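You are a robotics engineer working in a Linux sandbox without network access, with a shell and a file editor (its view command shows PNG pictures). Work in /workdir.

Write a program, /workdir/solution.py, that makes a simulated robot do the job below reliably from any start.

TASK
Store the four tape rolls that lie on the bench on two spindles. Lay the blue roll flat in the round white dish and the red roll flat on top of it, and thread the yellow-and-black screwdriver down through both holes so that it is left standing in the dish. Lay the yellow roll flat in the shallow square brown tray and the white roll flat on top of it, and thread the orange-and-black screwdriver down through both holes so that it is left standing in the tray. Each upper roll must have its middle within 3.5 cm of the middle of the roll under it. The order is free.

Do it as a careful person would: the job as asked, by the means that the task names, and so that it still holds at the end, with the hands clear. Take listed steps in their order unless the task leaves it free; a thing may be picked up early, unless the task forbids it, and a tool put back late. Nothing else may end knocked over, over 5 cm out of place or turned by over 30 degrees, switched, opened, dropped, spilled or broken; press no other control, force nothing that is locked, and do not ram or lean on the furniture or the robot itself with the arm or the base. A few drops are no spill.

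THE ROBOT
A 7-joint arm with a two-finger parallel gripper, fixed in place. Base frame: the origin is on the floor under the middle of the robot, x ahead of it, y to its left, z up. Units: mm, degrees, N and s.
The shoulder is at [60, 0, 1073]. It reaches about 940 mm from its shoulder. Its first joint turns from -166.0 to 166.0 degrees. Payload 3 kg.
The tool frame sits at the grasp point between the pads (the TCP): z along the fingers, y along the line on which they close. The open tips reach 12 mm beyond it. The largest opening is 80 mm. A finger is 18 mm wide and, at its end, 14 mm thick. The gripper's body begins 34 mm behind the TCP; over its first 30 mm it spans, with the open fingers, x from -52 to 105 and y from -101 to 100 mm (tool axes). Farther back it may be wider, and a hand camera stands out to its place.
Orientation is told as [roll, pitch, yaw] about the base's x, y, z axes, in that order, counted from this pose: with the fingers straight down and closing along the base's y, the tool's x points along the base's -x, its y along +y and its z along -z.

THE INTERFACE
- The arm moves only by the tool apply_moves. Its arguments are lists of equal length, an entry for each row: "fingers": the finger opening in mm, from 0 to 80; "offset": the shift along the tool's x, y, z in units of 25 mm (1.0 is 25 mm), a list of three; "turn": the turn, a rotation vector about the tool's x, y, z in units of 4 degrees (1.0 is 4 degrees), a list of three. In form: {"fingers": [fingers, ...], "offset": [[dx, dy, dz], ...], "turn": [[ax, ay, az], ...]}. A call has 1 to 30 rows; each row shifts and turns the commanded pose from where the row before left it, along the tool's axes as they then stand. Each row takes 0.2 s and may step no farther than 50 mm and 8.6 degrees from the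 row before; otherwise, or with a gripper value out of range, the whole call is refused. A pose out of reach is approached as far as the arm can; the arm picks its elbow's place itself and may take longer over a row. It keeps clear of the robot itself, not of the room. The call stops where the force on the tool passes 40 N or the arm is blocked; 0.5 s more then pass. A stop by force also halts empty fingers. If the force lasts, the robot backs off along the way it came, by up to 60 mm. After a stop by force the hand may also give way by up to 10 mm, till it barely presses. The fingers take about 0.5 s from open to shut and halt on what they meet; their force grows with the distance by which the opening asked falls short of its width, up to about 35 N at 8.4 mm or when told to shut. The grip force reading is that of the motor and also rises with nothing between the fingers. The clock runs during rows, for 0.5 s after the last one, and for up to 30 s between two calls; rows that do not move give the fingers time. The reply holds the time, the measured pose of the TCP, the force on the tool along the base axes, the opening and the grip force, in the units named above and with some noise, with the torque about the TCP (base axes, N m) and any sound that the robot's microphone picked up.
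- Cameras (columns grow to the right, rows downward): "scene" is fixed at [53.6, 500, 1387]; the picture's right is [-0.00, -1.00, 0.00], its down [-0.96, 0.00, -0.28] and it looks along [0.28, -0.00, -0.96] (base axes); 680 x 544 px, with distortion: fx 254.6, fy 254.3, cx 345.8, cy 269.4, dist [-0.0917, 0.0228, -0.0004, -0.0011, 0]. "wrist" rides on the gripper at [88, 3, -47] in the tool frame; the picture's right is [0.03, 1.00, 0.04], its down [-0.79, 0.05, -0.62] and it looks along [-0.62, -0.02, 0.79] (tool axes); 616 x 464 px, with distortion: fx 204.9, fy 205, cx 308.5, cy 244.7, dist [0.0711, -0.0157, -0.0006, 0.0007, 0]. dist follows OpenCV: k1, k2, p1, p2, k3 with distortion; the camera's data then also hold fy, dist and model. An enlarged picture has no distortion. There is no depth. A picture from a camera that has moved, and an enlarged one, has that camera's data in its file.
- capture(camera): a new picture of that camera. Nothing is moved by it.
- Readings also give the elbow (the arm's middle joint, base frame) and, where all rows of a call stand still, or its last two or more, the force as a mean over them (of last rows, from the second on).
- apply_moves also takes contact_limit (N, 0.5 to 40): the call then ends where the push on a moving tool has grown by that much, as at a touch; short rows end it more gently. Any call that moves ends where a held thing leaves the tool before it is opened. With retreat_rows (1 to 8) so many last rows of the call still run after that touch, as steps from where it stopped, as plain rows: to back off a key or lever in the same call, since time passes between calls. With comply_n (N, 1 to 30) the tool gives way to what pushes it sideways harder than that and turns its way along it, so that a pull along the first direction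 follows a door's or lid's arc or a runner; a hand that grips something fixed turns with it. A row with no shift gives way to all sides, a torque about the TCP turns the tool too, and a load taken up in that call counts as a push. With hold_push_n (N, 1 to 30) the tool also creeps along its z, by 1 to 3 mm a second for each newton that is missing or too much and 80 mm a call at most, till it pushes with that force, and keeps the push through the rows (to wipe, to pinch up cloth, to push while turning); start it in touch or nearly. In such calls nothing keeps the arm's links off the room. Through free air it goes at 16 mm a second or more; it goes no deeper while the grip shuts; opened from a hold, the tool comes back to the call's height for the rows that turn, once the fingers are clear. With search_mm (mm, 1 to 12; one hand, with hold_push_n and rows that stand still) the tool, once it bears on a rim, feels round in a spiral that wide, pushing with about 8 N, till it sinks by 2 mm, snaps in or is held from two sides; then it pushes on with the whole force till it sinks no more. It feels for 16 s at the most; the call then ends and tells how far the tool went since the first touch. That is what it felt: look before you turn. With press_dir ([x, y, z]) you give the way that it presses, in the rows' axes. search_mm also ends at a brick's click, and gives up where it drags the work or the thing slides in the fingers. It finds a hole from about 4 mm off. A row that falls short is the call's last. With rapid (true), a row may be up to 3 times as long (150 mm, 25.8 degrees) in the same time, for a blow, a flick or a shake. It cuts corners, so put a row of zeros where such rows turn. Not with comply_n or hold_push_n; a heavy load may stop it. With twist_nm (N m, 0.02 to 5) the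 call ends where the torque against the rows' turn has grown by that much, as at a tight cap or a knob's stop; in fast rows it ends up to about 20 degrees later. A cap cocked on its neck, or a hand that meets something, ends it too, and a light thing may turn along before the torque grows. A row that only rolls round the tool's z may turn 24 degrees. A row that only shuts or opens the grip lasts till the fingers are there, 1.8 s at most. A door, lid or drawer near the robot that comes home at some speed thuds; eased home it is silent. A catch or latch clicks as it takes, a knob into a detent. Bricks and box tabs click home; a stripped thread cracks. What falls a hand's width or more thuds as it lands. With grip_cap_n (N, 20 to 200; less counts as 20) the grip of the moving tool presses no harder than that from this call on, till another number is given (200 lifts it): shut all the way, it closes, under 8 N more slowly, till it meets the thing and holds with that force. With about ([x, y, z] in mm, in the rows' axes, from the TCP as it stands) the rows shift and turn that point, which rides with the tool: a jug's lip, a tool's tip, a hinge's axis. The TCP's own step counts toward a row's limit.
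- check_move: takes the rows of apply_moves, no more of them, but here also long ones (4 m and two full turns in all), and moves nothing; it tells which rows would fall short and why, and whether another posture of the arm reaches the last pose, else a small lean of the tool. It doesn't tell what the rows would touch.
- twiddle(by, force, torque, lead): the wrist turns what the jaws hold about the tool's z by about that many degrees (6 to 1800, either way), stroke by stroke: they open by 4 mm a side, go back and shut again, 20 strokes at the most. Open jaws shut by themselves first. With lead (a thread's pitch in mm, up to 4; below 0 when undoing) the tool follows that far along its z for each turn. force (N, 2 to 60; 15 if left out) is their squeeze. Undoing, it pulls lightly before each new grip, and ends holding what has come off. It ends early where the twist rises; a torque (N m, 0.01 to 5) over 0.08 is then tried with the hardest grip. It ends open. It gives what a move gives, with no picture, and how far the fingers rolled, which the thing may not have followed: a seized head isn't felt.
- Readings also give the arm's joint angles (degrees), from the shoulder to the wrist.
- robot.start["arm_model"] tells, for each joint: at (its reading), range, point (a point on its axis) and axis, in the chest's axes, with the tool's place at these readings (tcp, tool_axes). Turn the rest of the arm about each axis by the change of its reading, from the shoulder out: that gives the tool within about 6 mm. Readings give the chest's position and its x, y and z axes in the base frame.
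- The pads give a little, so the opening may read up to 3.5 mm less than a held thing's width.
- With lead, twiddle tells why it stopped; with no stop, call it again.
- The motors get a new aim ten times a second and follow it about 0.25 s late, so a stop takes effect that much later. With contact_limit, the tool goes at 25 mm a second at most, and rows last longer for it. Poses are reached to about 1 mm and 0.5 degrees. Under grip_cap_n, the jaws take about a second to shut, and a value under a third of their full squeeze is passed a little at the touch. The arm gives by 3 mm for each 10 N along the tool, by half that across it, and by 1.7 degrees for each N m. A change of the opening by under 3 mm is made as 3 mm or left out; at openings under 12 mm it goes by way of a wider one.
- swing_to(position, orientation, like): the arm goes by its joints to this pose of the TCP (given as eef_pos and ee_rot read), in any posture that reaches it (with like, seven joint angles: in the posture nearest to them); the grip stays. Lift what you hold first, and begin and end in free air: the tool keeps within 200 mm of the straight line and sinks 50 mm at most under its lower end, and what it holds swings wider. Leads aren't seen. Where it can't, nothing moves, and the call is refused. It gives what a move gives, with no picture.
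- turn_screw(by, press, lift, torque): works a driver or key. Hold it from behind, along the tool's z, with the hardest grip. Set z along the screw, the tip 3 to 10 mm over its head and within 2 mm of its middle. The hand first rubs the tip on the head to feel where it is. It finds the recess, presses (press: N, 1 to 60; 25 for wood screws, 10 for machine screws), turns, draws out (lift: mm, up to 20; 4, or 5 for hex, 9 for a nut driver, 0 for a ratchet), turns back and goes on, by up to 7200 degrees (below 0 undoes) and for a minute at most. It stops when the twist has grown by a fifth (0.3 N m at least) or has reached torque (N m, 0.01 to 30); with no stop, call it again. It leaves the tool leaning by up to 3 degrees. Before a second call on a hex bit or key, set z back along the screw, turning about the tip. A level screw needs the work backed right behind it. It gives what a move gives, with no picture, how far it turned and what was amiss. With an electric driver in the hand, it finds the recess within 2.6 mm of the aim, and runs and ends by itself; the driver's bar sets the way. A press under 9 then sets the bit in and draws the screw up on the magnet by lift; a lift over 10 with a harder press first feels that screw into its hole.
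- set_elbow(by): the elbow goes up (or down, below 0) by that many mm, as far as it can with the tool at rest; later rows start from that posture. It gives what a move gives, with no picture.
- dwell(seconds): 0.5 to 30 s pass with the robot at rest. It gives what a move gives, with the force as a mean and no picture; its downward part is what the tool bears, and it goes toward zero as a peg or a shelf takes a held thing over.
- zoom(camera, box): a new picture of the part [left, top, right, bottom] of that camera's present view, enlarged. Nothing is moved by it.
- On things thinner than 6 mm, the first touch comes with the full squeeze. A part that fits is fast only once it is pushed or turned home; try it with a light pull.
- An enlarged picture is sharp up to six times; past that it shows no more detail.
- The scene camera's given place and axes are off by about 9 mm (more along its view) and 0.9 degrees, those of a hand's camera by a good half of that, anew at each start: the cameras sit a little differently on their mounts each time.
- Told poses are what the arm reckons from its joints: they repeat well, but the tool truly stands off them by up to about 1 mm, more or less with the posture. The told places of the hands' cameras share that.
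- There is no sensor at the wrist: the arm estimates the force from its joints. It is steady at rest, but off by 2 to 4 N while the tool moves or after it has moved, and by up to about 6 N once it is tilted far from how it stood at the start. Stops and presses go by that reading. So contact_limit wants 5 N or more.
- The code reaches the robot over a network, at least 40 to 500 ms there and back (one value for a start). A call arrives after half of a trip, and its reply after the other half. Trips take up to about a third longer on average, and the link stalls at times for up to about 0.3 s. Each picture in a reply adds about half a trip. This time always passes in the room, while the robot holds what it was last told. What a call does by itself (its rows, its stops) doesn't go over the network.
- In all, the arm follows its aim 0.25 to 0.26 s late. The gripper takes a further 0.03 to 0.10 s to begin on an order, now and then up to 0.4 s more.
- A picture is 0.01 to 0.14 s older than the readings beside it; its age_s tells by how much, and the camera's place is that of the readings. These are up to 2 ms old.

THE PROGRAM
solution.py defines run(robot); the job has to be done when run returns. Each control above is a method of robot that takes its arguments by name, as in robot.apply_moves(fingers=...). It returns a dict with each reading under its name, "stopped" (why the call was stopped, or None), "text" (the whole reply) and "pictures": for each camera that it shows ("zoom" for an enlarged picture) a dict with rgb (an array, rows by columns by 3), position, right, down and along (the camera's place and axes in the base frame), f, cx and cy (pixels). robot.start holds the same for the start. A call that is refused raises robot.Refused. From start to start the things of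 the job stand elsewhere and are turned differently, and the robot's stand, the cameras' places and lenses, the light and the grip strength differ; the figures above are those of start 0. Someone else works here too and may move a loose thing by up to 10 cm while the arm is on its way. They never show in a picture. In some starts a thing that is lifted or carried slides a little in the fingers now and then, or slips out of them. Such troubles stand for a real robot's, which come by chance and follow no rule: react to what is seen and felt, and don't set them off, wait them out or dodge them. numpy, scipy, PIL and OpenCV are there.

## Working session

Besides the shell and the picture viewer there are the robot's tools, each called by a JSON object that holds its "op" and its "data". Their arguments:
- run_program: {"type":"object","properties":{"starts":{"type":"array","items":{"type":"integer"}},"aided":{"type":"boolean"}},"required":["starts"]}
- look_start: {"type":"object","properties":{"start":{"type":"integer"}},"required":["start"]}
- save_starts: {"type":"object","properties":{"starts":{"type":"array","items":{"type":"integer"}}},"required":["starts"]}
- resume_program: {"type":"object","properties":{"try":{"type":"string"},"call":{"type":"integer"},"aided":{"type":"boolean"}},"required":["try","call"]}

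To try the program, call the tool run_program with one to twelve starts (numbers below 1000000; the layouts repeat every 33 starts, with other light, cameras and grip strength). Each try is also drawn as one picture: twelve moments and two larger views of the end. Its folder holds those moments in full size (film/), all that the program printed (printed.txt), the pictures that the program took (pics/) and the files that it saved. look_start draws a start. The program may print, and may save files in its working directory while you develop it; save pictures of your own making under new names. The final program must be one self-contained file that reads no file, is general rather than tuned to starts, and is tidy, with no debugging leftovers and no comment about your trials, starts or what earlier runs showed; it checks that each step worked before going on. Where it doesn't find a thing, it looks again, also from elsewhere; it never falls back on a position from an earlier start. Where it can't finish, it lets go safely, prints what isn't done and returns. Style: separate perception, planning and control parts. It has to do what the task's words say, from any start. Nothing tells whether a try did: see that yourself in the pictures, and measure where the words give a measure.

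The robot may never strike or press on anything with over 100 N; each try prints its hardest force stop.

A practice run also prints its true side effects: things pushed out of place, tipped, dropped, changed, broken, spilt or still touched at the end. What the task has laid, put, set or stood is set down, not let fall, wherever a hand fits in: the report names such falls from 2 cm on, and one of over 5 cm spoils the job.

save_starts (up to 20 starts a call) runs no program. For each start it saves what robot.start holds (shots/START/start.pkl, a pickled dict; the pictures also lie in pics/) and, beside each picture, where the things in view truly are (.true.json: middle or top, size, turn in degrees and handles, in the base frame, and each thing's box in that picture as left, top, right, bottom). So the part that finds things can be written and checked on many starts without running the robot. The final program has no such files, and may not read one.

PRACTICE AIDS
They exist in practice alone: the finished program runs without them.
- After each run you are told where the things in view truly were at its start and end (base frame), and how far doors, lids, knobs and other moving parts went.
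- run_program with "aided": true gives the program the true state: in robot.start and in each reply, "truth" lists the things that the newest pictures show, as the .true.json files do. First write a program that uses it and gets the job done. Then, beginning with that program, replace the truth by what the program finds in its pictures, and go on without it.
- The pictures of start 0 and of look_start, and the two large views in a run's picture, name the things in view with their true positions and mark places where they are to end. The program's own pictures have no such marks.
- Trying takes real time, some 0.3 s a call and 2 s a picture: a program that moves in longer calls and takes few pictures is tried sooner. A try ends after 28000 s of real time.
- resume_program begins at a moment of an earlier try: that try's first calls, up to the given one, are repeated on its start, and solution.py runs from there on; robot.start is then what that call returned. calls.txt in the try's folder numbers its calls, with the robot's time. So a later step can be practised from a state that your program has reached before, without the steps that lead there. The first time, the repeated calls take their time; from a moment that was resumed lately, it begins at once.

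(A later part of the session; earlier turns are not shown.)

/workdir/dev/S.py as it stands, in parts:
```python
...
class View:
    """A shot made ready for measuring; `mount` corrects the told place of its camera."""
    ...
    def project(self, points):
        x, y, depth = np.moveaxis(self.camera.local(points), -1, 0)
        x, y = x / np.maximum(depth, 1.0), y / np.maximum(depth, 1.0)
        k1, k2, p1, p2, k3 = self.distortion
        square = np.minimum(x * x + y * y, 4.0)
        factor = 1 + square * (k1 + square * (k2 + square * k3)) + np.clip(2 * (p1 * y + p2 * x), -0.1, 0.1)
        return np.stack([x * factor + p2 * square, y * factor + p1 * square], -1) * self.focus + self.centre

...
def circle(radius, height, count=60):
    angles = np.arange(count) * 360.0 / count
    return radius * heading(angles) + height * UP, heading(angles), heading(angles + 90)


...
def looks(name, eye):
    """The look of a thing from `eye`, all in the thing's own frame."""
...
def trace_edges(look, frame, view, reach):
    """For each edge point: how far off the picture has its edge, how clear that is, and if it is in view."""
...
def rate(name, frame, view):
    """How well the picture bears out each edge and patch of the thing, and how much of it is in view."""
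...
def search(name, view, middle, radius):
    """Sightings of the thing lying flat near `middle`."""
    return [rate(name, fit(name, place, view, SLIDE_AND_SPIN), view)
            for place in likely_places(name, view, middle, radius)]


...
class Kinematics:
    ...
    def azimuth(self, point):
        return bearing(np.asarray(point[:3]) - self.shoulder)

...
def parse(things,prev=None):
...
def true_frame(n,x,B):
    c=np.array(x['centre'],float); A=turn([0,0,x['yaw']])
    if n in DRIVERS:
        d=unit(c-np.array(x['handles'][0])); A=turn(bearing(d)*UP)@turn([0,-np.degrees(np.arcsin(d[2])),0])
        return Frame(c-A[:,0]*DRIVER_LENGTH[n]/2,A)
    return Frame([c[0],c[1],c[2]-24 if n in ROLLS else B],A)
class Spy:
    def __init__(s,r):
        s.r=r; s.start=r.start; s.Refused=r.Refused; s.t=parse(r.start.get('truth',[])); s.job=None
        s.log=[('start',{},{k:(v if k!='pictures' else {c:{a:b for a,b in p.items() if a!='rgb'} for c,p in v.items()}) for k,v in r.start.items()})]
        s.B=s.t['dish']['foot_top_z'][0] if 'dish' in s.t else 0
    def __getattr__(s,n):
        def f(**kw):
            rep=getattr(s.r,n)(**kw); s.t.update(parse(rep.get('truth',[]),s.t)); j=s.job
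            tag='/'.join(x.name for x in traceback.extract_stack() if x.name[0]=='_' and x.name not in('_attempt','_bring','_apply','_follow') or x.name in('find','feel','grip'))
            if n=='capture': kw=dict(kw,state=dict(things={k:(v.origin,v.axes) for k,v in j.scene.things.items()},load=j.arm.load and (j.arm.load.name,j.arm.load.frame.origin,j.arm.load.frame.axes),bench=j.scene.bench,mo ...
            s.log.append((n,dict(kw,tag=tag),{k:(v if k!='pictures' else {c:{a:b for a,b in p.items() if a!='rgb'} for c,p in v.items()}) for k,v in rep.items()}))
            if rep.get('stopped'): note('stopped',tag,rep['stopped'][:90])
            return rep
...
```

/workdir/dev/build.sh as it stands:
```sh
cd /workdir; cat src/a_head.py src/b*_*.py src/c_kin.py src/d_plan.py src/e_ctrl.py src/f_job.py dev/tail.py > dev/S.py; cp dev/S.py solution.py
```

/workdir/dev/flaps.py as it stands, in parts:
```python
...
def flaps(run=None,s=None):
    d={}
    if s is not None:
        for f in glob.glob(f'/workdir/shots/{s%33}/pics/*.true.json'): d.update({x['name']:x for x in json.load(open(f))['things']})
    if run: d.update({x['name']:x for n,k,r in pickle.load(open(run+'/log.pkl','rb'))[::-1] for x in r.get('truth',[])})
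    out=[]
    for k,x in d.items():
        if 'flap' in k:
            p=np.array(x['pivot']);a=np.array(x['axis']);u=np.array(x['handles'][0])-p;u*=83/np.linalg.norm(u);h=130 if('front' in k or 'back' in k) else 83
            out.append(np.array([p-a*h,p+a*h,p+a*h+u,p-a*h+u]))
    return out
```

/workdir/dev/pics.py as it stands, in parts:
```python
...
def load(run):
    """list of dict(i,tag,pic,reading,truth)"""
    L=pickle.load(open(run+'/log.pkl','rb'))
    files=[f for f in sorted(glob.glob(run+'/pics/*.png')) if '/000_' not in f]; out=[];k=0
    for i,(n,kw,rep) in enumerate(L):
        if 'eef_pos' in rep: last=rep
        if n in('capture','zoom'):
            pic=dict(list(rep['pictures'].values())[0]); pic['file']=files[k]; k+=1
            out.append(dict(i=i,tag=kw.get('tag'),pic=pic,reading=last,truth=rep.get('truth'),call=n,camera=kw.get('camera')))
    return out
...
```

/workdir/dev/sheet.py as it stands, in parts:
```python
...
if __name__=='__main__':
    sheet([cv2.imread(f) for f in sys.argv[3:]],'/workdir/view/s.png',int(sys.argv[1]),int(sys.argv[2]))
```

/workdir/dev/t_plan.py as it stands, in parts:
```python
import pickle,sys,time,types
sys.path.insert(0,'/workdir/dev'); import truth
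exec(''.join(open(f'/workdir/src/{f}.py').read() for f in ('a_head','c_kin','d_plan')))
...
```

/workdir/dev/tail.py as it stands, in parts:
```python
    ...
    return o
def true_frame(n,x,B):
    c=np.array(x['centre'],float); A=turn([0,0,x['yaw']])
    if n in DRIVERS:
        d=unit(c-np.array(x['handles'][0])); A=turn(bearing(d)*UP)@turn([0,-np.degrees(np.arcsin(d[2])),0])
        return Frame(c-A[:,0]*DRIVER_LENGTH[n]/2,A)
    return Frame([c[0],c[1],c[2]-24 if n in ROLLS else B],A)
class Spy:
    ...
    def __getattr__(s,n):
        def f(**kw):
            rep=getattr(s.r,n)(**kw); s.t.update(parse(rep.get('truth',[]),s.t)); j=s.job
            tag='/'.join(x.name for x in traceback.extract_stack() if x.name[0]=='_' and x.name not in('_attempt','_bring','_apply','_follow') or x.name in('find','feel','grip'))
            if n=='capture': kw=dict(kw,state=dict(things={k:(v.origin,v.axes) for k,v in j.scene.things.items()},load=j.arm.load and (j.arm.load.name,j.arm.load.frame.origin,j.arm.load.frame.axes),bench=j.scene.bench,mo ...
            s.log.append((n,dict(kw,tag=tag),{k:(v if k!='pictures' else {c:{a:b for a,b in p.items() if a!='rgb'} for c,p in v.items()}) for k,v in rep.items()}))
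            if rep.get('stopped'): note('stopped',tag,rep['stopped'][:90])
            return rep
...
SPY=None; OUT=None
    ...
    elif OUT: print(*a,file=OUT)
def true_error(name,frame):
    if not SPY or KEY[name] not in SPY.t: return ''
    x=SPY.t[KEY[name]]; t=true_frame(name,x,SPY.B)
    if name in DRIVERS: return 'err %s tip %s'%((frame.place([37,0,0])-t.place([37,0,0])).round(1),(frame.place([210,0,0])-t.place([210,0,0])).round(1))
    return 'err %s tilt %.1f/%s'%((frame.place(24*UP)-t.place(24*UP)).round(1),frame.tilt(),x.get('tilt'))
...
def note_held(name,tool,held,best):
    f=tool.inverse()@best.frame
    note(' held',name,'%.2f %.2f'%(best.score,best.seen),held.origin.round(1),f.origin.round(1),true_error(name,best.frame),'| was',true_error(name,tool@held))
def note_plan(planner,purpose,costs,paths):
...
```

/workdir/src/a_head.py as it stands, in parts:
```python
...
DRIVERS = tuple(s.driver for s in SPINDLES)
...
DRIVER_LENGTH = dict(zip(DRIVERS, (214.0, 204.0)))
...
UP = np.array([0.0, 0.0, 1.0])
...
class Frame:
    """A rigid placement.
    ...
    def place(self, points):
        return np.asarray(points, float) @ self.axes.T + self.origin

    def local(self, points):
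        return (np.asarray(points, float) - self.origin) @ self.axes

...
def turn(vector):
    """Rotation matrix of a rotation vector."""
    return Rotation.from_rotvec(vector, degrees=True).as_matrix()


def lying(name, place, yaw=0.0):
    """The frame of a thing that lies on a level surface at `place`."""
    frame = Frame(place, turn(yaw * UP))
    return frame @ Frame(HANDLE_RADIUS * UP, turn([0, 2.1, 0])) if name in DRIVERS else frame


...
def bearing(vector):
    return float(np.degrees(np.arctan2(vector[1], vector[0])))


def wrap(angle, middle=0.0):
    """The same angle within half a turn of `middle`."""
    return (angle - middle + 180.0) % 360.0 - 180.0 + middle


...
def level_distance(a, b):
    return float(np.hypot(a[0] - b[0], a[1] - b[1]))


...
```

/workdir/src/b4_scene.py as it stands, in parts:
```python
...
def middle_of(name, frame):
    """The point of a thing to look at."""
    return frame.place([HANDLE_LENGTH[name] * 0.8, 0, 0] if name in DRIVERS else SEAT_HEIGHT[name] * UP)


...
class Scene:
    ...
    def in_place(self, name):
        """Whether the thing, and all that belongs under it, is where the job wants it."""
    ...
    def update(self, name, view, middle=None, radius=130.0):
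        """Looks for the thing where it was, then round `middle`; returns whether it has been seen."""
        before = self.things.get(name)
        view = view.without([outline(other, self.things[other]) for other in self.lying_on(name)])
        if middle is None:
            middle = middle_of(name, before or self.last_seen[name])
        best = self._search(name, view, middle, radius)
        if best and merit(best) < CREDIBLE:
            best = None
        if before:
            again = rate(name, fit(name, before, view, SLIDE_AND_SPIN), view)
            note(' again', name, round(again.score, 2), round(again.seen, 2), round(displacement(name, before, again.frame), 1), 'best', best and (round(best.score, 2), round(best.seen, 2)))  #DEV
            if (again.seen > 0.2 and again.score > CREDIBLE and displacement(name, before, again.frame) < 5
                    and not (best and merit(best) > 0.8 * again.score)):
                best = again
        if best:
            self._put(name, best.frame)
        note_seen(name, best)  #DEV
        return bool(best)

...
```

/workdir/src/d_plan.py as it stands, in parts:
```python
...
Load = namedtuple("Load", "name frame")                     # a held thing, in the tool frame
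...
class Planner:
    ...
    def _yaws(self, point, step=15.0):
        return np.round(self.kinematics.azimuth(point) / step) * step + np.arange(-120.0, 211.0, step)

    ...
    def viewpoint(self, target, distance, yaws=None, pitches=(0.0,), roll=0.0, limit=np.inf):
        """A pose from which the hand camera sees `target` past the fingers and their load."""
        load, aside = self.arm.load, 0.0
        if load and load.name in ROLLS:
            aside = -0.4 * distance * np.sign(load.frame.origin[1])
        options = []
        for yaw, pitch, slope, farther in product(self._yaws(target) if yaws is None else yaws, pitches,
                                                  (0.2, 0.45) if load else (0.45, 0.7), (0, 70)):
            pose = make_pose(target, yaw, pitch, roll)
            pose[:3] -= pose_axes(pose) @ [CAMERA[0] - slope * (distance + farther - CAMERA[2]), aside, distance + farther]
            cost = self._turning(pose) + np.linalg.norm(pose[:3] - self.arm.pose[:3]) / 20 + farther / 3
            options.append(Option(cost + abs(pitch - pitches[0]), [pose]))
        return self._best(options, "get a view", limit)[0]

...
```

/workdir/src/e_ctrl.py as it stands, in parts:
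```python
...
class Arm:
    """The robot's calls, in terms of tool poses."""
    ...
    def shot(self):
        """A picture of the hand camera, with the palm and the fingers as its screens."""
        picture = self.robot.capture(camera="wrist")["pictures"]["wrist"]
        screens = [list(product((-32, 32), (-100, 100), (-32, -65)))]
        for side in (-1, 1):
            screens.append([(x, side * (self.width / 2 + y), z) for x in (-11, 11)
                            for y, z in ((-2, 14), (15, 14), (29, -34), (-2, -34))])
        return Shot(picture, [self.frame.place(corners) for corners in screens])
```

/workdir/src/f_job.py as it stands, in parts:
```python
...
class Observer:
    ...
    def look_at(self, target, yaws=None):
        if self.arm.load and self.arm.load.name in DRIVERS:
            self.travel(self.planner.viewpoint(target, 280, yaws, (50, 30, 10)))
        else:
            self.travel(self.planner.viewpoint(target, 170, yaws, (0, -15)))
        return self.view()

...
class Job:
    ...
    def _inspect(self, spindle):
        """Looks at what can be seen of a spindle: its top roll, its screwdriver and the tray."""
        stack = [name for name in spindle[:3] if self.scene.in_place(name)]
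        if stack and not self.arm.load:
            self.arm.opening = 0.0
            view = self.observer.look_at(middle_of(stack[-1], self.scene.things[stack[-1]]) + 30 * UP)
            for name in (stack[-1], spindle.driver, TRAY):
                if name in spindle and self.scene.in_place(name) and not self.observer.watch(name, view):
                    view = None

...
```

View /workdir/runs/011_start0/film.png

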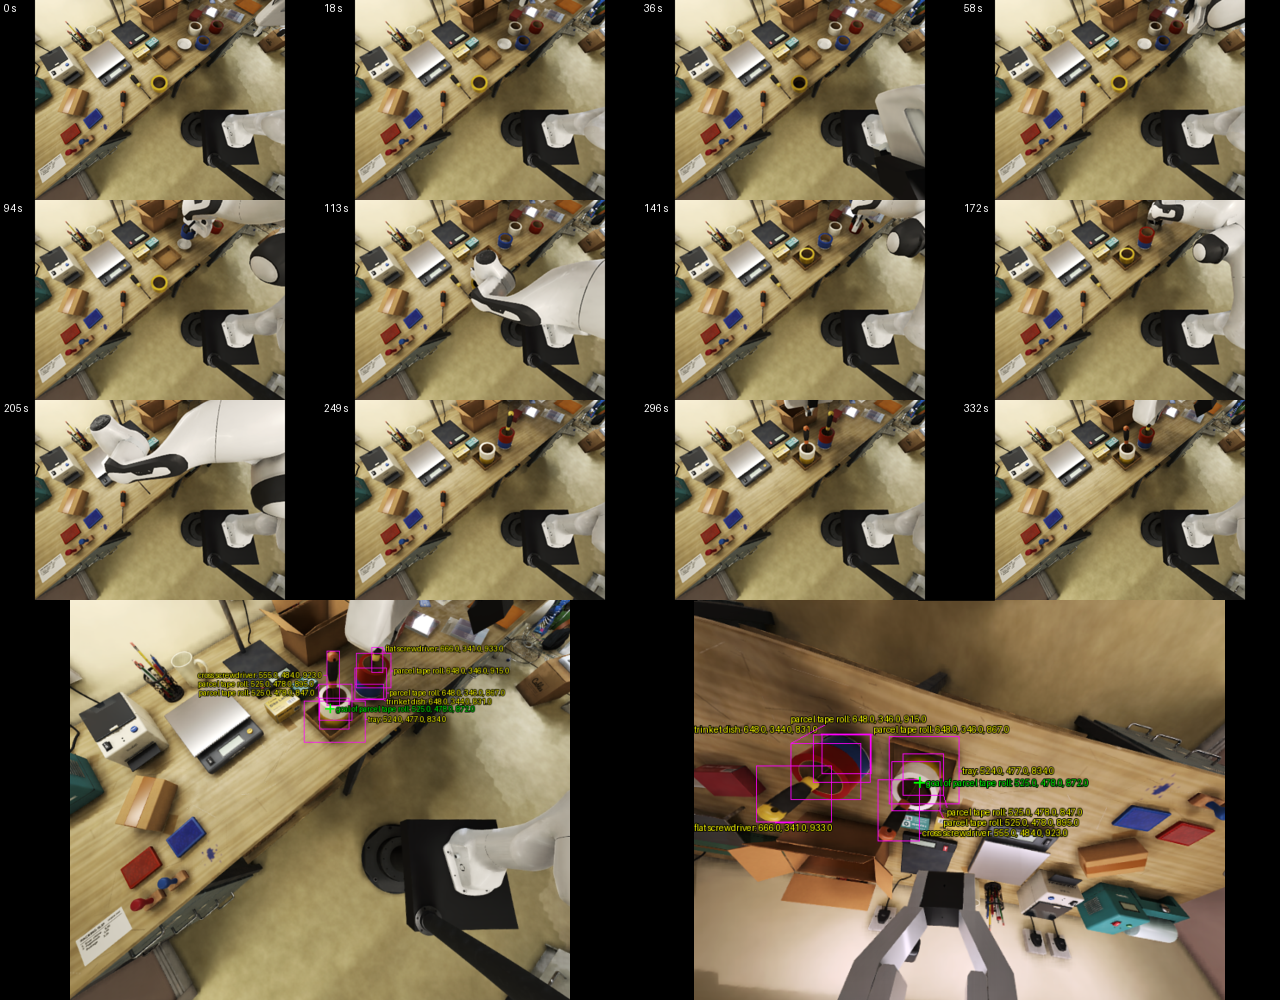

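```bash
cd /workdir && cut -c1-170 runs/011_start0/dev.txt
```

```text
0  plan survey the bench cost 0 ok 12/12 [ 570.  141. 1213.   11.    0.   -3.] cpu 1
8 station [694. 121. 837.] 47041
8  seen blue roll 0.74 1.00 [646. 201. 837.] err [-12.4  -3.9  17.6] tilt 0.0/0
8  seen red roll 0.55 1.00 [825.  63. 837.] err [-16.7   1.3  17.6] tilt 0.0/0
8  seen white roll 0.93 1.00 [797. 246. 837.] err [-15.6  -1.5  17.6] tilt 0.0/0
8  seen white dish 0.97 1.00 [636. 341. 837.] err [-12.   -2.7  17.6] tilt 0.0/0
8  seen brown tray 0.94 0.91 [512. 473. 837.] err [-11.8  -4.2  17.6] tilt 0.0/None
8  plan survey the bench cost 0 ok 12/12 [ 437.  371. 1213.   40.    0.   -3.] cpu 5
16 station [555. 414. 830.] 61309
16  seen blue roll 0.79 1.00 [649. 202. 830.] err [-8.9 -2.5 10.9] tilt 0.0/0
16  seen red roll 0.65 1.00 [828.  66. 830.] err [-13.8   3.9  10.9] tilt 0.0/0
16  seen yellow roll 0.92 1.00 [301. 521. 830.] err [-7.8 -5.2 10.9] tilt 0.0/0
16  seen white dish 0.97 1.00 [640. 342. 830.] err [-8.1 -2.3 10.9] tilt 0.0/0
16  seen yellow screwdriver 0.31 1.00 [366. 718. 846.] err [-11.2  -3.3  11.7] tip [-10.5  -4.    2.5]
16  plan survey the bench cost 75 ok 11/12 [ 250.  445. 1213.   62.    0.   -3.] cpu 8
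16  plan travel cost 15 ok 81/81 [ 437.  371. 1213.   40.   -0.   -3.] cpu 8
20  plan travel cost 20 ok 81/81 [ 320.  409. 1214.   62.    0.   -3.] cpu 9
22  plan travel cost 36 ok 81/81 [ 294.  447. 1213.   62.   -0.   -3.] cpu 9
24 station [341. 530. 829.] 56700
24  seen yellow roll 0.93 1.00 [304. 520. 829.] err [-4.9 -6.2  9.7] tilt 0.0/0
24  seen yellow screwdriver 0.51 1.00 [369. 716. 845.] err [-7.9 -5.3 10.5] tip [-7.9 -5.1  1.3]
24  seen orange screwdriver 0.49 1.00 [254. 754. 845.] err [-9.3 -4.6 10.5] tip [ -8.5 -12.3   1.1]
24  plan survey the bench cost 113 ok 8/12 [ -34.  373. 1213.   98.    0.   -3.] cpu 13
24  plan travel cost 54 ok 81/81 [ 226.  390. 1213.   62.   -0.   -3.] cpu 13
26  plan travel cost 27 ok 81/81 [   8.  355. 1213.   98.    0.   -3.] cpu 13
28  plan travel cost 34 ok 81/81 [  44.  384. 1213.   98.    0.   -3.] cpu 13
30  plan travel cost 33 ok 81/81 [   0.  401. 1213.   98.   -0.   -3.] cpu 13
32 station [ -9. 495. 820.] 21779
32  seen orange screwdriver 0.49 1.00 [261. 758. 836.] err [-2.6  0.   2.1] tip [-2.3 -3.2 -7.3]
32  plan get a view cost 42 ok 19/20 [ 530.  168. 1085.  -21.   20.    0.] cpu 17
32  plan travel cost 18 ok 81/81 [ -33.  373. 1213.   98.   -0.   -3.] cpu 17
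34  plan get a view cost 11 ok 20/20 [ 513.  201. 1077.   44.  -25.    0.] cpu 17
36  plan get a view cost 6 ok 20/20 [ 564.  179. 1082.   84.  -22.    0.] cpu 17
38  plan get a view cost 13 ok 19/20 [ 590.  225. 1091.  159.    0.   25.] cpu 17
40 calib 25 [  4.97  -0.87  11.82   0.09  -0.94  -0.02 819.  ] [0.08 0.27 0.62]
40  seen blue roll 0.91 1.00 [658. 203. 819.] err [-0.4 -2.1  0. ] tilt 0.0/0
40  seen red roll 0.80 1.00 [841.  61. 819.] err [-0.6 -1.3  0. ] tilt 0.0/0
40  seen white roll 0.97 1.00 [812. 247. 819.] err [-1.2 -0.9  0. ] tilt 0.0/0
40  seen white dish 0.99 1.00 [648. 343. 819.] err [-0.5 -0.9  0. ] tilt 0.0/0
40  seen brown tray 0.94 0.91 [523. 476. 819.] err [-0.7 -1.2  0. ] tilt 0.0/0
40  seen yellow roll 0.94 1.00 [309. 525. 819.] err [ 0.2 -1.4  0. ] tilt 0.0/0
40  seen yellow screwdriver 0.52 1.00 [376. 719. 835.] err [-0.9 -2.1  0.8] tip [-2.  -0.7 -8.4]
40  seen orange screwdriver 0.50 1.00 [263. 756. 835.] err [-1.  -2.1  0.8] tip [-0.6 -5.9 -8.6]
40 STEP blue roll 1
40  plan grip the blue roll cost 50 ok 221/230 [669. 245. 853. 165.   0.   0.] cpu 30
42  again blue roll 0.94 1.0 1.6 best (np.float64(0.95), np.float64(1.0))
42  seen blue roll 0.95 1.00 [657. 204. 819.] err [-1.  -0.6  0. ] tilt 0.0/0
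44  again blue roll 0.92 0.77 0.4 best (np.float64(0.92), np.float64(0.77))
44  seen blue roll 0.92 0.77 [657. 205. 819.] err [-1.3 -0.3  0. ] tilt 0.0/0
47  plan set the blue roll down cost 18 ok 68/68 [614. 314. 957. -50.   0.   0.] cpu 31
49  held blue roll 0.59 0.46 [ 0.8 43.7 34.3] [ 0.3 42.  35. ] err [ 0.3 -1.8  0.3] tilt 0.2/0 | was err [ 1.2 -0.4  1. ] tilt 0.1/0
49  again white dish 0.98 0.64 0.7 best (np.float64(0.98), np.float64(0.64))
49  seen white dish 0.98 0.64 [648. 343. 819.] err [ 0.1 -1.3  0. ] tilt 0.0/0
52 down False [ 0.2  0.4  0.   0.1  0.1 -0. ]
55  again blue roll 0.92 1.0 1.6 best (np.float64(0.9), np.float64(1.0))
55  seen blue roll 0.90 1.00 [647. 344. 843.] err [-1.2 -2.3  0. ] tilt 0.0/0
55 STEP yellow roll 1
55  plan grip the yellow roll cost 75 ok 225/230 [278. 494. 853. -45.   0.   0.] cpu 32
57  again yellow roll 0.91 1.0 0.4 best (np.float64(0.91), np.float64(1.0))
57  seen yellow roll 0.91 1.00 [309. 524. 819.] err [ 0.  -1.8  0. ] tilt 0.0/0
59  again yellow roll 0.77 0.79 0.5 best (np.float64(0.78), np.float64(0.8))
59  seen yellow roll 0.78 0.80 [309. 525. 819.] err [-0.1 -1.3  0. ] tilt 0.0/0
62  plan set the yellow roll down cost 47 ok 66/68 [531. 433. 937.  10.   0.  -0.] cpu 33
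64  held yellow roll 0.59 0.48 [-0.  43.5 34.3] [ 1.3 41.4 34.4] err [-1.  -1.9  0.3] tilt 0.3/0 | was err [-0.1  0.4  0.4] tilt 0.1/0
64  again brown tray 0.79 0.49 0.8 best (np.float64(0.78), np.float64(0.49))
64  seen brown tray 0.79 0.49 [524. 475. 819.] err [ 0.1 -1.6  0. ] tilt 0.0/0
67 down False [-0.4  0.3  0.3 -0.   0.2  0.2]
70  again yellow roll 0.87 1.0 1.8 best (np.float64(0.85), np.float64(1.0))
70  seen yellow roll 0.85 1.00 [526. 477. 823.] err [ 0.6 -1.  -0.5] tilt 0.0/0
70 STEP red roll 1
70  plan grip the red roll cost 90 ok 120/230 [804.  82. 853.  60.   0.   0.] cpu 34
70  plan travel cost 31 ok 80/81 [532. 435. 938.  10.   0.  -0.] cpu 35
72  again red roll 0.9 1.0 1.4 best (np.float64(0.9), np.float64(1.0))
72  seen red roll 0.90 1.00 [843.  61. 819.] err [ 0.8 -0.8  0. ] tilt 0.0/0
74  again red roll 0.78 0.77 0.5 best (np.float64(0.78), np.float64(0.77))
74  seen red roll 0.78 0.77 [843.  62. 819.] err [ 1.  -0.4  0. ] tilt 0.0/0
77  plan set the red roll down cost 7 ok 66/68 [ 619.  310. 1006.  140.    0.   -0.] cpu 36
77  plan travel cost 27 ok 77/81 [803.  83. 933.  60.  -0.  -0.] cpu 36
79  held red roll 0.38 0.38 [ -0.5 -43.4  34.6] [ -0.5 -42.2  35.2] err [ 0.2 -0.5  0.2] tilt 0.8/0 | was err [1.2 0.2 0.8] tilt 0.2/0
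79  again blue roll 0.94 0.66 2.4 best (np.float64(0.94), np.float64(0.66))
79  seen blue roll 0.94 0.66 [648. 346. 843.] err [-0.  -0.3  0. ] tilt 0.0/0
82 down False [ 0.2  0.7  0.2  0.1 -0.1 -0.1]
85  again red roll 0.8 1.0 1.0 best (np.float64(0.83), np.float64(1.0))
85  seen red roll 0.83 1.00 [648. 346. 891.] err [-0.2 -0.2  0. ] tilt 0.0/0
85 STEP white roll 1
85  plan grip the white roll cost 65 ok 113/230 [781. 216. 853. 135.   0.   0.] cpu 38
85  plan travel cost 25 ok 77/81 [ 621.  312. 1005.  140.   -0.   -0.] cpu 38
87  again white roll 0.0 1.0 8.3 best (np.float64(0.88), np.float64(1.0))
87  seen white roll 0.88 1.00 [868. 257. 819.] err [-0.1 -0.7  0. ] tilt 0.0/0
88  again white roll 0.89 1.0 0.1 best (np.float64(0.89), np.float64(1.0))
88  seen white roll 0.89 1.00 [868. 257. 819.] err [-0.1 -0.7  0. ] tilt 0.0/0
88  plan grip the white roll cost 116 ok 45/230 [857. 215. 853. 165.   0.  12.] cpu 39
88  plan travel cost 65 ok 74/81 [782. 217. 936. 135.   0.   0.] cpu 39
90  again white roll 0.91 0.93 0.2 best (np.float64(0.91), np.float64(0.93))
90  seen white roll 0.91 0.93 [868. 257. 819.] err [ 0.1 -0.6  0. ] tilt 0.0/0
92  again white roll 0.85 0.77 0.3 best (np.float64(0.85), np.float64(0.77))
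92  seen white roll 0.85 0.77 [868. 258. 819.] err [ 0.3 -0.4  0. ] tilt 0.0/0
95  plan set the white roll down cost 1 ok 64/68 [526. 433. 985. 180.  -0.  12.] cpu 40
95  plan travel cost 63 ok 64/81 [616. 154. 950. 165.   0.  12.] cpu 41
98  held white roll 0.79 0.41 [ -7.9 -43.7  33.4] [ -7.8 -43.3  34.2] err [ 0.5 -0.1 -0.1] tilt 0.2/0 | was err [0.3 0.2 0.7] tilt 0.2/0
98  again yellow roll 0.73 0.62 2.3 best (np.float64(0.94), np.float64(0.62))
98  seen yellow roll 0.94 0.62 [524. 478. 823.] err [-1.4  0.1 -0.5] tilt 0.0/0
101 down False [ 0.2 -0.3  0.3 -0.  -0.1  0.1]
104  again white roll 0.96 0.83 0.5 best (np.float64(0.97), np.float64(0.82))
104  seen white roll 0.97 0.82 [524. 478. 871.] err [-0.1 -0.4 -0.5] tilt 0.0/0
104 STEP yellow screwdriver 1
104  plan grip the yellow screwdriver cost 95 ok 30/30 [348. 694. 836. 221.   0.   2.] cpu 42
106  again yellow screwdriver 0.68 1.0 2.5 best (np.float64(0.68), np.float64(1.0))
106  seen yellow screwdriver 0.68 1.00 [378. 720. 835.] err [ 0.5 -0.3  0.8] tip [-1.9  2.6 -8.4]
108  again yellow screwdriver 0.39 1.0 2.0 best (np.float64(0.38), np.float64(1.0))
108  seen yellow screwdriver 0.38 1.00 [378. 720. 835.] err [0.3 0.1 0.8] tip [-4.7  6.  -8.4]
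111  plan thread the yellow screwdriver cost 77 ok 75/170 [ 641.  345. 1096.  190.   -0.   78.] cpu 42
111  plan get a view cost 26 ok 57/60 [ 433.  424. 1102.  160.    0.   50.] cpu 43
113  held yellow screwdriver 0.09 0.59 [36.8  0.3  1.7] [45.5 -6.2  1. ] err [4.6 0.5 9.6] tip [ 1.2 -5.9 11.2] | was err [ 0.3 -1.3  0.9] tip [ 9.   4.2 -5. ]
113  again red roll 0.94 1.0 0.9 best (np.float64(0.94), np.float64(1.0))
113  seen red roll 0.94 1.00 [648. 345. 891.] err [ 0.4 -0.8  0. ] tilt 0.0/0
113  plan thread the yellow screwdriver cost 71 ok 49/170 [ 642.  347. 1096.  170.   -0.   78.] cpu 43
113  plan travel cost 9 ok 81/81 [ 434.  425. 1141.  160.   -0.   50.] cpu 44
116 stopped _run_module_as_main/_run_code/_thread/feel stopped in row 10: the force on the tool changed by as much as was asked; the commanded po
117 down True [-0.2  0.5  0.4  0.   0.1  0. ]
121  plan get a view cost 9 ok 138/184 [ 658.  343. 1139.  165.    0.    0.] cpu 44
123  again red roll 0.81 1.0 0.6 best (np.float64(0.81), np.float64(1.0))
123  seen red roll 0.81 1.00 [649. 346. 891.] err [ 0.8 -0.4  0. ] tilt 0.0/0
123  again yellow screwdriver 0.0 1.0 25.1 best None
123  seen yellow screwdriver NONE
123  plan get a view cost 11 ok 40/40 [ 669.  332. 1089.   69.    0.    0.] cpu 45
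125  seen yellow screwdriver NONE
125  plan get a view cost 1 ok 32/40 [ 671.  332. 1089.   79.    0.    0.] cpu 46
127  seen yellow screwdriver NONE
127  plan survey the bench cost 0 ok 12/12 [ 437.  371. 1213.   40.    0.   -3.] cpu 46
129  seen yellow screwdriver NONE
129  plan survey the bench cost 0 ok 12/12 [ 570.  141. 1213.   11.    0.   -3.] cpu 47
131  seen yellow screwdriver 0.37 0.65 [ 693.  341. 1035.] err [ 0.6  0.4 -1.9] tip [ 3.  -7.3 -2.4]
131 STEP orange screwdriver 1
131  plan grip the orange screwdriver cost 97 ok 28/30 [226. 753. 836. 185.   0.   2.] cpu 48
131  plan travel cost 27 ok 1/81 [ 554.   99. 1212.   12.    0.   -3.] cpu 49
133  again orange screwdriver 0.62 1.0 2.4 best (np.float64(0.62), np.float64(1.0))
133  seen orange screwdriver 0.62 1.00 [262. 757. 835.] err [-1.5 -0.4  0.8] tip [-1.3 -2.4 -8.6]
135  again orange screwdriver 0.46 1.0 2.1 best (np.float64(0.46), np.float64(1.0))
135  seen orange screwdriver 0.46 1.00 [263. 757. 835.] err [-1.   0.2  0.8] tip [-1.   1.6 -8.6]
138  plan thread the orange screwdriver cost 54 ok 57/170 [ 532.  479. 1080.  190.   -0.   76.] cpu 49
138  plan get a view cost 24 ok 60/60 [ 298.  438. 1081.  190.    0.   50.] cpu 49
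138  plan travel cost 33 ok 32/81 [223. 751. 930. 185.  -0.   2.] cpu 50
140  held orange screwdriver 0.03 0.53 [37.3 -1.   1.4] [ 36.  -17.1  17.7] err [ 3.3 10.7 -5.1] tip [-12.2 -18.5  20.9] | was err [-1.  -0.1 -0.2] tip [ 3.8  4.  -5. ]
140  again white roll 0.97 1.0 0.9 best (np.float64(0.97), np.float64(1.0))
140  seen white roll 0.97 1.00 [524. 477. 871.] err [ 0.3 -1.2 -0.5] tilt 0.0/0
140  plan thread the orange screwdriver cost 49 ok 58/170 [ 532.  479. 1080.  190.   -0.   76.] cpu 50
140  plan travel cost 12 ok 81/81 [ 299.  439. 1110.  190.    0.   68.] cpu 51
143 stopped _run_module_as_main/_run_code/_thread/feel stopped in row 12: the force on the tool changed by as much as was asked; the commanded po
144 down True [ 0.2 -0.1 -0.3  0.3 -0.  -0.3]
148  plan get a view cost 9 ok 148/184 [ 534.  479. 1119.  195.    0.    0.] cpu 51
150  again white roll 0.97 0.82 0.8 best (np.float64(0.97), np.float64(0.82))
150  seen white roll 0.97 0.82 [525. 477. 871.] err [-0.2 -0.7 -0.5] tilt 0.0/0
150  again orange screwdriver 0.0 1.0 2.6 best None
150  seen orange screwdriver NONE
150  plan get a view cost 11 ok 40/40 [ 561.  476. 1089.   84.    0.    0.] cpu 52
152  seen orange screwdriver NONE
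152  plan get a view cost 1 ok 33/40 [ 563.  476. 1089.   94.    0.    0.] cpu 53
154  seen orange screwdriver NONE
154  plan survey the bench cost 0 ok 12/12 [ 437.  371. 1213.   40.    0.   -3.] cpu 53
156  seen orange screwdriver 0.45 0.65 [ 579.  485. 1022.] err [-1.9 -1.6  0.2] tip [ 9.1  0.9 -2.7]
157  again brown tray 0.76 0.74 1.1 best (np.float64(0.75), np.float64(0.74))
157  seen brown tray 0.75 0.74 [523. 476. 819.] err [-0.9 -1.   0. ] tilt 0.0/0
157  plan get a view cost 8 ok 143/184 [ 480.  432. 1119.   45.    0.    0.] cpu 55
159  again white roll 0.97 0.85 1.2 best (np.float64(0.97), np.float64(0.85))
159  seen white roll 0.97 0.85 [526. 477. 871.] err [ 1.  -0.8 -0.5] tilt 0.0/0
159  again orange screwdriver 0.46 1.0 2.9 best (np.float64(0.48), np.float64(0.65))
159  seen orange screwdriver 0.46 1.00 [ 580.  488. 1022.] err [-0.5 -0.4  0.2] tip [11.8 -5.  -2.7]
159  again brown tray 0.83 0.79 0.6 best (np.float64(0.8), np.float64(0.79))
159  seen brown tray 0.80 0.79 [524. 476. 819.] err [-0.3 -1.2  0. ] tilt 0.0/0
159  plan get a view cost 9 ok 136/184 [ 604.  300. 1139.   45.    0.    0.] cpu 56
161  again red roll 0.57 1.0 0.5 best (np.float64(0.58), np.float64(1.0))
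161  seen red roll 0.58 1.00 [649. 345. 891.] err [ 1.  -0.8  0. ] tilt 0.0/0
161  again yellow screwdriver 0.2 1.0 1.6 best None
161  seen yellow screwdriver NONE
161  plan get a view cost 3 ok 40/40 [ 631.  291. 1089.   49.    0.    0.] cpu 57
163  seen yellow screwdriver NONE
163  plan get a view cost 4 ok 32/40 [ 660.  276. 1089.   79.    0.    0.] cpu 58
165  seen yellow screwdriver NONE
165  plan survey the bench cost 0 ok 12/12 [ 437.  371. 1213.   40.    0.   -3.] cpu 59
167  seen yellow screwdriver NONE
167  plan survey the bench cost 0 ok 12/12 [ 570.  141. 1213.   11.    0.   -3.] cpu 60
169  seen yellow screwdriver NONE
169  plan survey the bench cost 51 ok 11/12 [ 271.  485. 1213.   62.    0.   -3.] cpu 60
169  plan travel cost 13 ok 81/81 [ 555.   99. 1212.   11.    0.   -3.] cpu 61
171  seen yellow screwdriver 0.61 0.63 [ 694.  339. 1035.] err [ 1.6 -0.3 -1.5] tip [ 5.  -1.4 -2.4]
171  plan survey the bench cost 18 ok 12/12 [ 329.  456. 1213.   55.    0.   -3.] cpu 62
172 END {'dish': ([648.0, 344.0, 831.0], 0), 'sy': ([666.0, 341.0, 933.0], 76), 'tray': ([524.0, 477.0, 834.0], 0), 'so': ([555.0, 484.0, 923.0], 74), 'blue': ([648.0, 34
```

```bash
cd /workdir && cat > dev/data.py <<'EOF'
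import sys,glob,pickle,types; sys.path.insert(0,'/workdir/dev')
import cv2,numpy as np,S
KEY=S.KEY
def tool(r): return S.Frame(r['eef_pos'],S.Rotation.from_euler('xyz',r['ee_rot'],degrees=True).as_matrix()@S.FINGERS_DOWN)
def load(run):
    """captures of a run: namespace(i,tag,pic,file,reading,true,things,load,bench,mount,tool,B)"""
    L=pickle.load(open(run+'/log.pkl','rb')); t0=S.parse(L[0][2].get('truth',[])); B=t0['dish']['foot_top_z'][0] if t0 else None
    files=[f for f in sorted(glob.glob(run+'/pics/*.png')) if '/000_' not in f]; out=[]
    for i,(n,kw,rep) in enumerate(L):
        if 'eef_pos' in rep: last=rep
        if n=='capture' and len(out)<len(files):
            st=kw['state']
            out.append(types.SimpleNamespace(run=run,i=i,tag=kw['tag'].replace('_run_module_as_main/_run_code/',''),pic=list(rep['pictures'].values())[0],file=files[len(out)],reading=last,true=kw['true'],B=B,
              things={k:S.Frame(*v) for k,v in st['things'].items()},load=st['load'] and S.Load(st['load'][0],S.Frame(*st['load'][1:])),bench=st['bench'],mount=S.Frame(*st['mount']),tool=tool(last)))
    for e in out: e.final_mount=out[-1].mount; e.final_bench=out[-1].bench
    return out
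def shot(e):
    pic=dict(e.pic,rgb=cv2.imread(e.file)[...,::-1].copy())
    a=S.Arm(types.SimpleNamespace(start=e.reading,capture=lambda camera:{'pictures':{'wrist':pic}})); return a.shot()
def view(e): return S.View(shot(e),e.final_mount)
def true(e,n): return S.true_frame(n,e.true[KEY[n]],e.B)
def at(run,i): return [e for e in load(run) if e.i==i][0]
def tile(n,f,v,txt='',size=290):
    lk=S.looks(n,f.local(v.camera.origin)); o,st,seen=S.trace_edges(lk,f,v,6.); r=S.rate(n,f,v)
    P=v.project(f.place(lk.edges)); Q=P[seen] if seen.sum()>5 else P; Q=np.vstack([Q]+[v.project(f.place(sp)) for _,sp in lk.patches]).clip(0,620); c=(Q.min(0)+Q.max(0))/2; k=size/(np.ptp(Q,axis=0).max()*1.35+8)
    im=cv2.warpAffine(v.rgb*(.6+.4*v.clear[...,None]),np.c_[np.eye(2)*k,size/2-c*k],(size,size),flags=cv2.INTER_CUBIC).clip(0,255)[...,::-1].astype(np.uint8).copy()
    u=lambda p:tuple(map(int,np.clip(np.rint((p-c)*k+size/2),-999,999)))
    for p,a,s in zip(P,st/(1+(o/2.2)**4),seen): cv2.circle(im,u(p),1 if s else 0,(int(255*(1-a)),int(255*a),int(255*(1-a))),-1)
    for _,sp in lk.patches:
        for p in v.project(f.place(sp)): cv2.circle(im,u(p),0,(255,255,255),-1)
    cv2.putText(im,'%.2f e%.2f p%s s%.2f'%(r.score,S.rate.last[0],np.round(S.rate.last[1],2),r.seen),(2,14),0,.45,(255,255,255)); cv2.putText(im,txt,(2,size-5),0,.45,(255,255,255))
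    return im
def tiles(T,cols=6):
    T=list(T)
    while len(T)%cols: T.append(T[0]*0)
    cv2.imwrite('/workdir/view/s.png',np.vstack([np.hstack(T[i:i+cols]) for i in range(0,len(T),cols)]))
EOF
cat > /tmp/t.py <<'EOF'
import sys; sys.path.insert(0,'dev')
from data import *
L={e.i:e for e in load('runs/011_start0')}
print(L[106].true['sy']); print(L[123].true['sy'])
T=[]
for n,ii in zip(S.DRIVERS,((106,108,113,123,161,171),(133,135,140,150,156,159))):
    for i in ii: T.append(tile(n,true(L[i],n),view(L[i]),str(i),400))
tiles(T,4)
EOF
python3 /tmp/t.py
```

```text
{'name': 'flat screwdriver', 'centre': [297.0, 650.0, 834.0], 'size': [214.0, 34.0, 31.0], 'yaw': -139.0, 'tilt': 0, 'foot_top_z': [819.0, 849.0], 'handles': [[342.0, 690.0, 833.0]]}
{'name': 'flat screwdriver', 'centre': [666.0, 341.0, 933.0], 'size': [214.0, 34.0, 31.0], 'yaw': 178.0, 'tilt': 76, 'foot_top_z': [825.0, 1041.0], 'handles': [[681.0, 340.0, 991.0]]}
```

View /workdir/view/s.png

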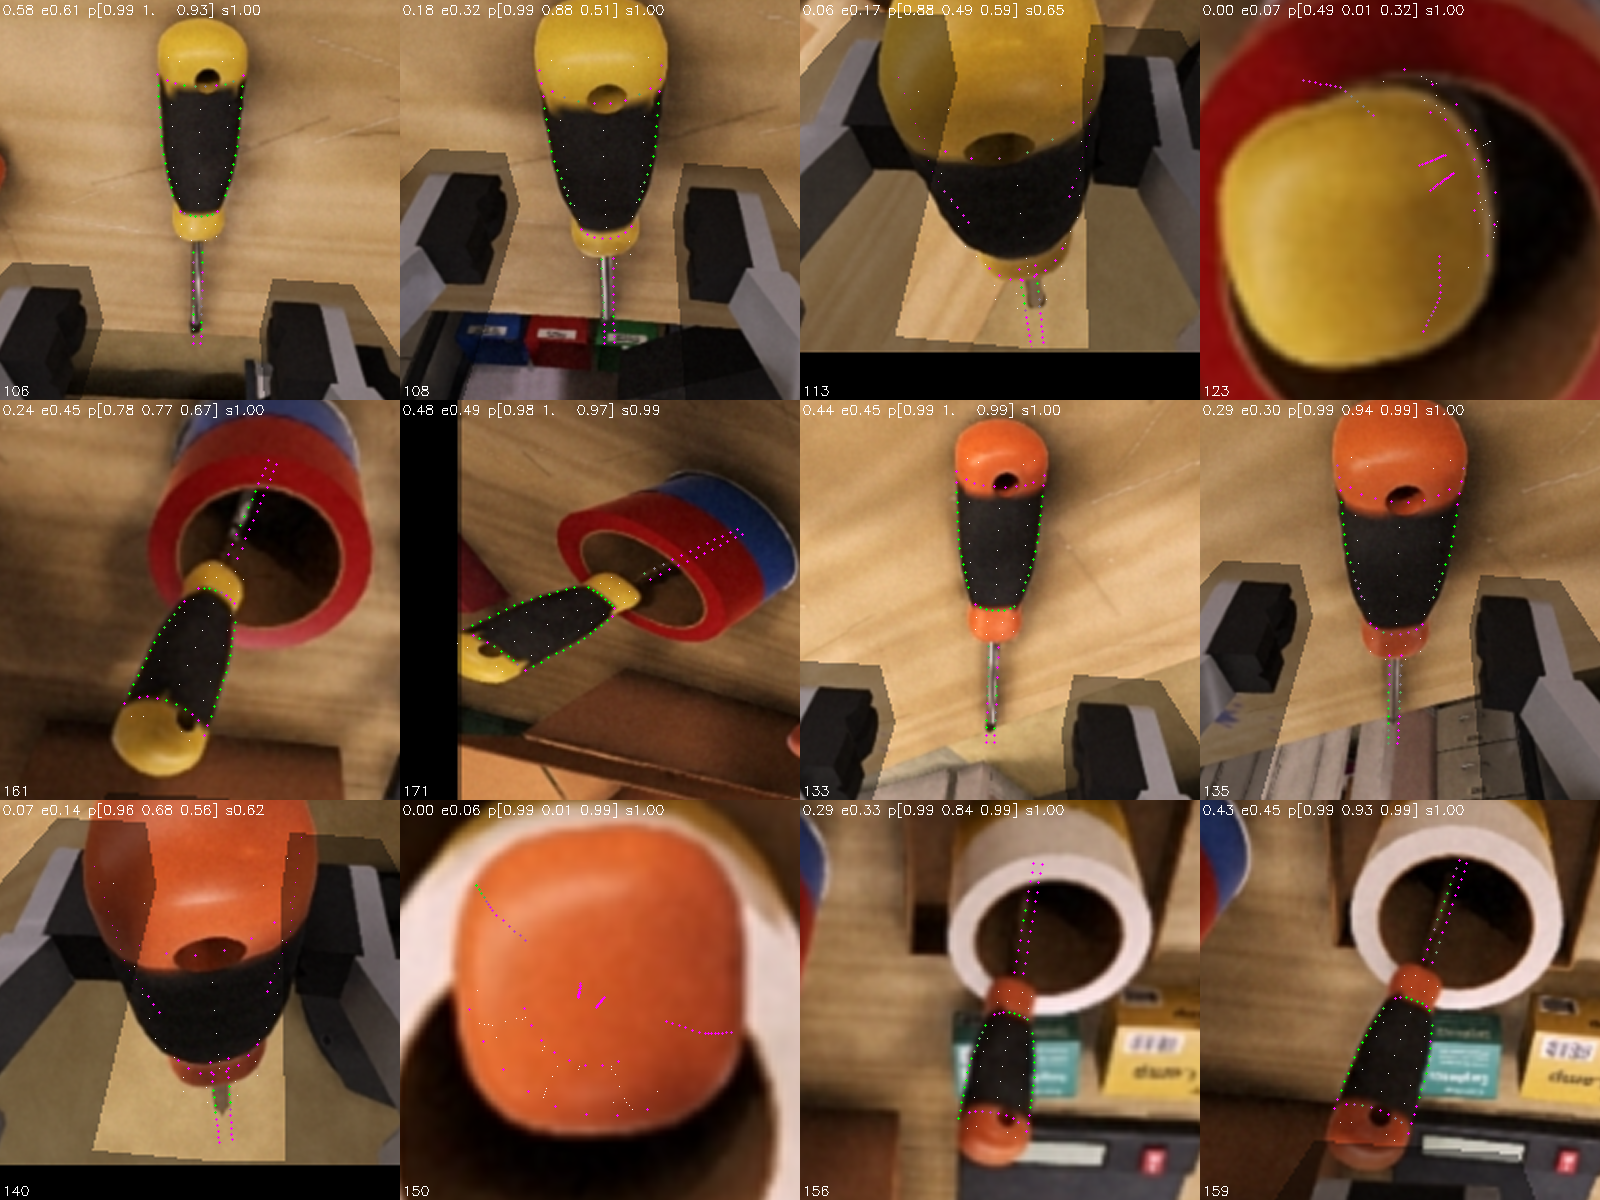

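```bash
cd /workdir && cat > dev/ed.py <<'EOF'
def sub(path, a, b, n=1):
    s=open(path).read(); assert s.count(a)>=1,(path,a); open(path,'w').write(s.replace(a,b) if n==0 else s.replace(a,b,n))
EOF
python3 - <<'EOF'
import sys; sys.path.insert(0,'dev')
from ed import sub
sub('src/f_job.py','(target, 170, yaws, (0, -15))','(target, 170, yaws, (-15, -5, 5))')
sub('src/f_job.py','''            view = self.observer.look_at(middle_of(stack[-1], self.scene.things[stack[-1]]) + 30 * UP)
''','''            yaws = None
            if self.scene.in_place(spindle.driver):     # not from where its butt points
                yaws = bearing(-self.scene.things[spindle.driver].axes[:, 0]) + np.arange(-80, 81, 20)
            view = self.observer.look_at(middle_of(stack[-1], self.scene.things[stack[-1]]) + 20 * UP, yaws)
''')
sub('src/d_plan.py','''        for yaw, pitch, slope, farther in product(self._yaws(target) if yaws is None else yaws, pitches,
                                                  (0.2, 0.45) if load else (0.45, 0.7), (0, 70)):''','''        yaws = self._yaws(target) if yaws is None else wrap(yaws, self.kinematics.azimuth(target) + 45)
        for yaw, pitch, slope, farther in product(yaws, pitches, (0.2, 0.45) if load else (0.45, 0.7), (0, 70)):''')
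sub('dev/tail.py','''def true_frame(n,x,B):
    c=np.array(x['centre'],float); A=turn([0,0,x['yaw']])
    if n in DRIVERS:
''','''def true_frame(n,x,B,tool=None):
    c=np.array(x['centre'],float); A=turn([0,0,x['yaw']])
    if n in DRIVERS:
        if x['tilt']<2 and c[2]<B+18: return lying(n,[*(c-A[:,0]*DRIVER_LENGTH[n]/2)[:2],B],x['yaw'])
        if tool is not None: c=c+3.2*tool.axes[:,2]
''')
sub('dev/tail.py','def true_error(name,frame):','def true_error(name,frame,tool=None):')
sub('dev/tail.py','t=true_frame(name,x,SPY.B)','t=true_frame(name,x,SPY.B,tool)')
sub('dev/tail.py',"true_error(name,best.frame),'| was',true_error(name,tool@held))","true_error(name,best.frame,tool),'| was',true_error(name,tool@held,tool))")
sub('dev/tail.py',"('_attempt','_bring'","('_run_module_as_main','_run_code','_attempt','_bring'")
sub('dev/data.py',"e.true[KEY[n]],e.B)","e.true[KEY[n]],e.B,e.tool if e.load and e.load.name==n else None)")
sub('src/b4_scene.py',", 'best', best and (round(best.score, 2), round(best.seen, 2)))",", 'best', best and '%.2f %.2f' % (best.score, best.seen))")
EOF
sh dev/build.sh
cat > dev/sm.py <<'EOF'
import sys,re,glob,pickle; sys.path.insert(0,'/workdir/dev')
import numpy as np,S
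for run in sorted((r for a in sys.argv[1:] for r in glob.glob('/workdir/runs/'+a+'*')),key=lambda r:(r.split('/')[-1][:3],int(r.split('start')[1]))):
    T=open(run+'/dev.txt').read().split('\n'); end=[l for l in T if ' END ' in l][0]; d=eval(end[end.index('{'):end.index('}')+1])
    k=[i for i,l in enumerate(T) if ' calib ' in l]; k=k[0] if k else 0
    errs=[(np.abs(np.array(m.group(1).split(),float)).max(),l) for l in T[k:] if ' seen ' in l and (m:=re.search(r'err \[(.*?)\]',l))]
    costs=[(float(re.search(r'cost (\S+)',l).group(1)),l) for l in T if ' plan ' in l]
    o=run.split('/')[-1]+' calls '+end.split()[0]+' marks '+T[k].split()[2]+' dB'+end.split('err')[-1]
    if d: o+=' off %s tilt %s %s'%([round(S.level_distance(d[a][0],d[b][0])) for a,b in(('blue','dish'),('red','blue'),('yellow','tray'),('white','yellow'))],d['sy'][1],d['so'][1])
    print(o)
    ev=[l[:110] for l in T if re.search('SETBACK|SLIP|Trace|Error| width',l) or (' stopped ' in l and '_thread/feel' not in l)]
    no=[l.split()[0]+':'+S.KEY[' '.join(l.split()[2:4])] for l in T if 'NONE' in l]
    if no: ev.append('NONE '+' '.join(no[:14]))
    big=['%s:%s=%.0f'%(l.split()[0],S.KEY[' '.join(l.split()[2:4])],e) for e,l in errs if e>5]
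    if big: ev.append('ERR '+' '.join(big[:10]))
    big=['%s:%s=%.0f'%(l.split()[0],re.search('plan (.*) cost',l).group(1).replace('the ','').replace('screwdriver','sd'),c) for c,l in costs if c>300]
    if big: ev.append('COST '+', '.join(big[:8]))
    for l in ev[:12]: print('    ',l)
EOF
```

```text
(no output)
```

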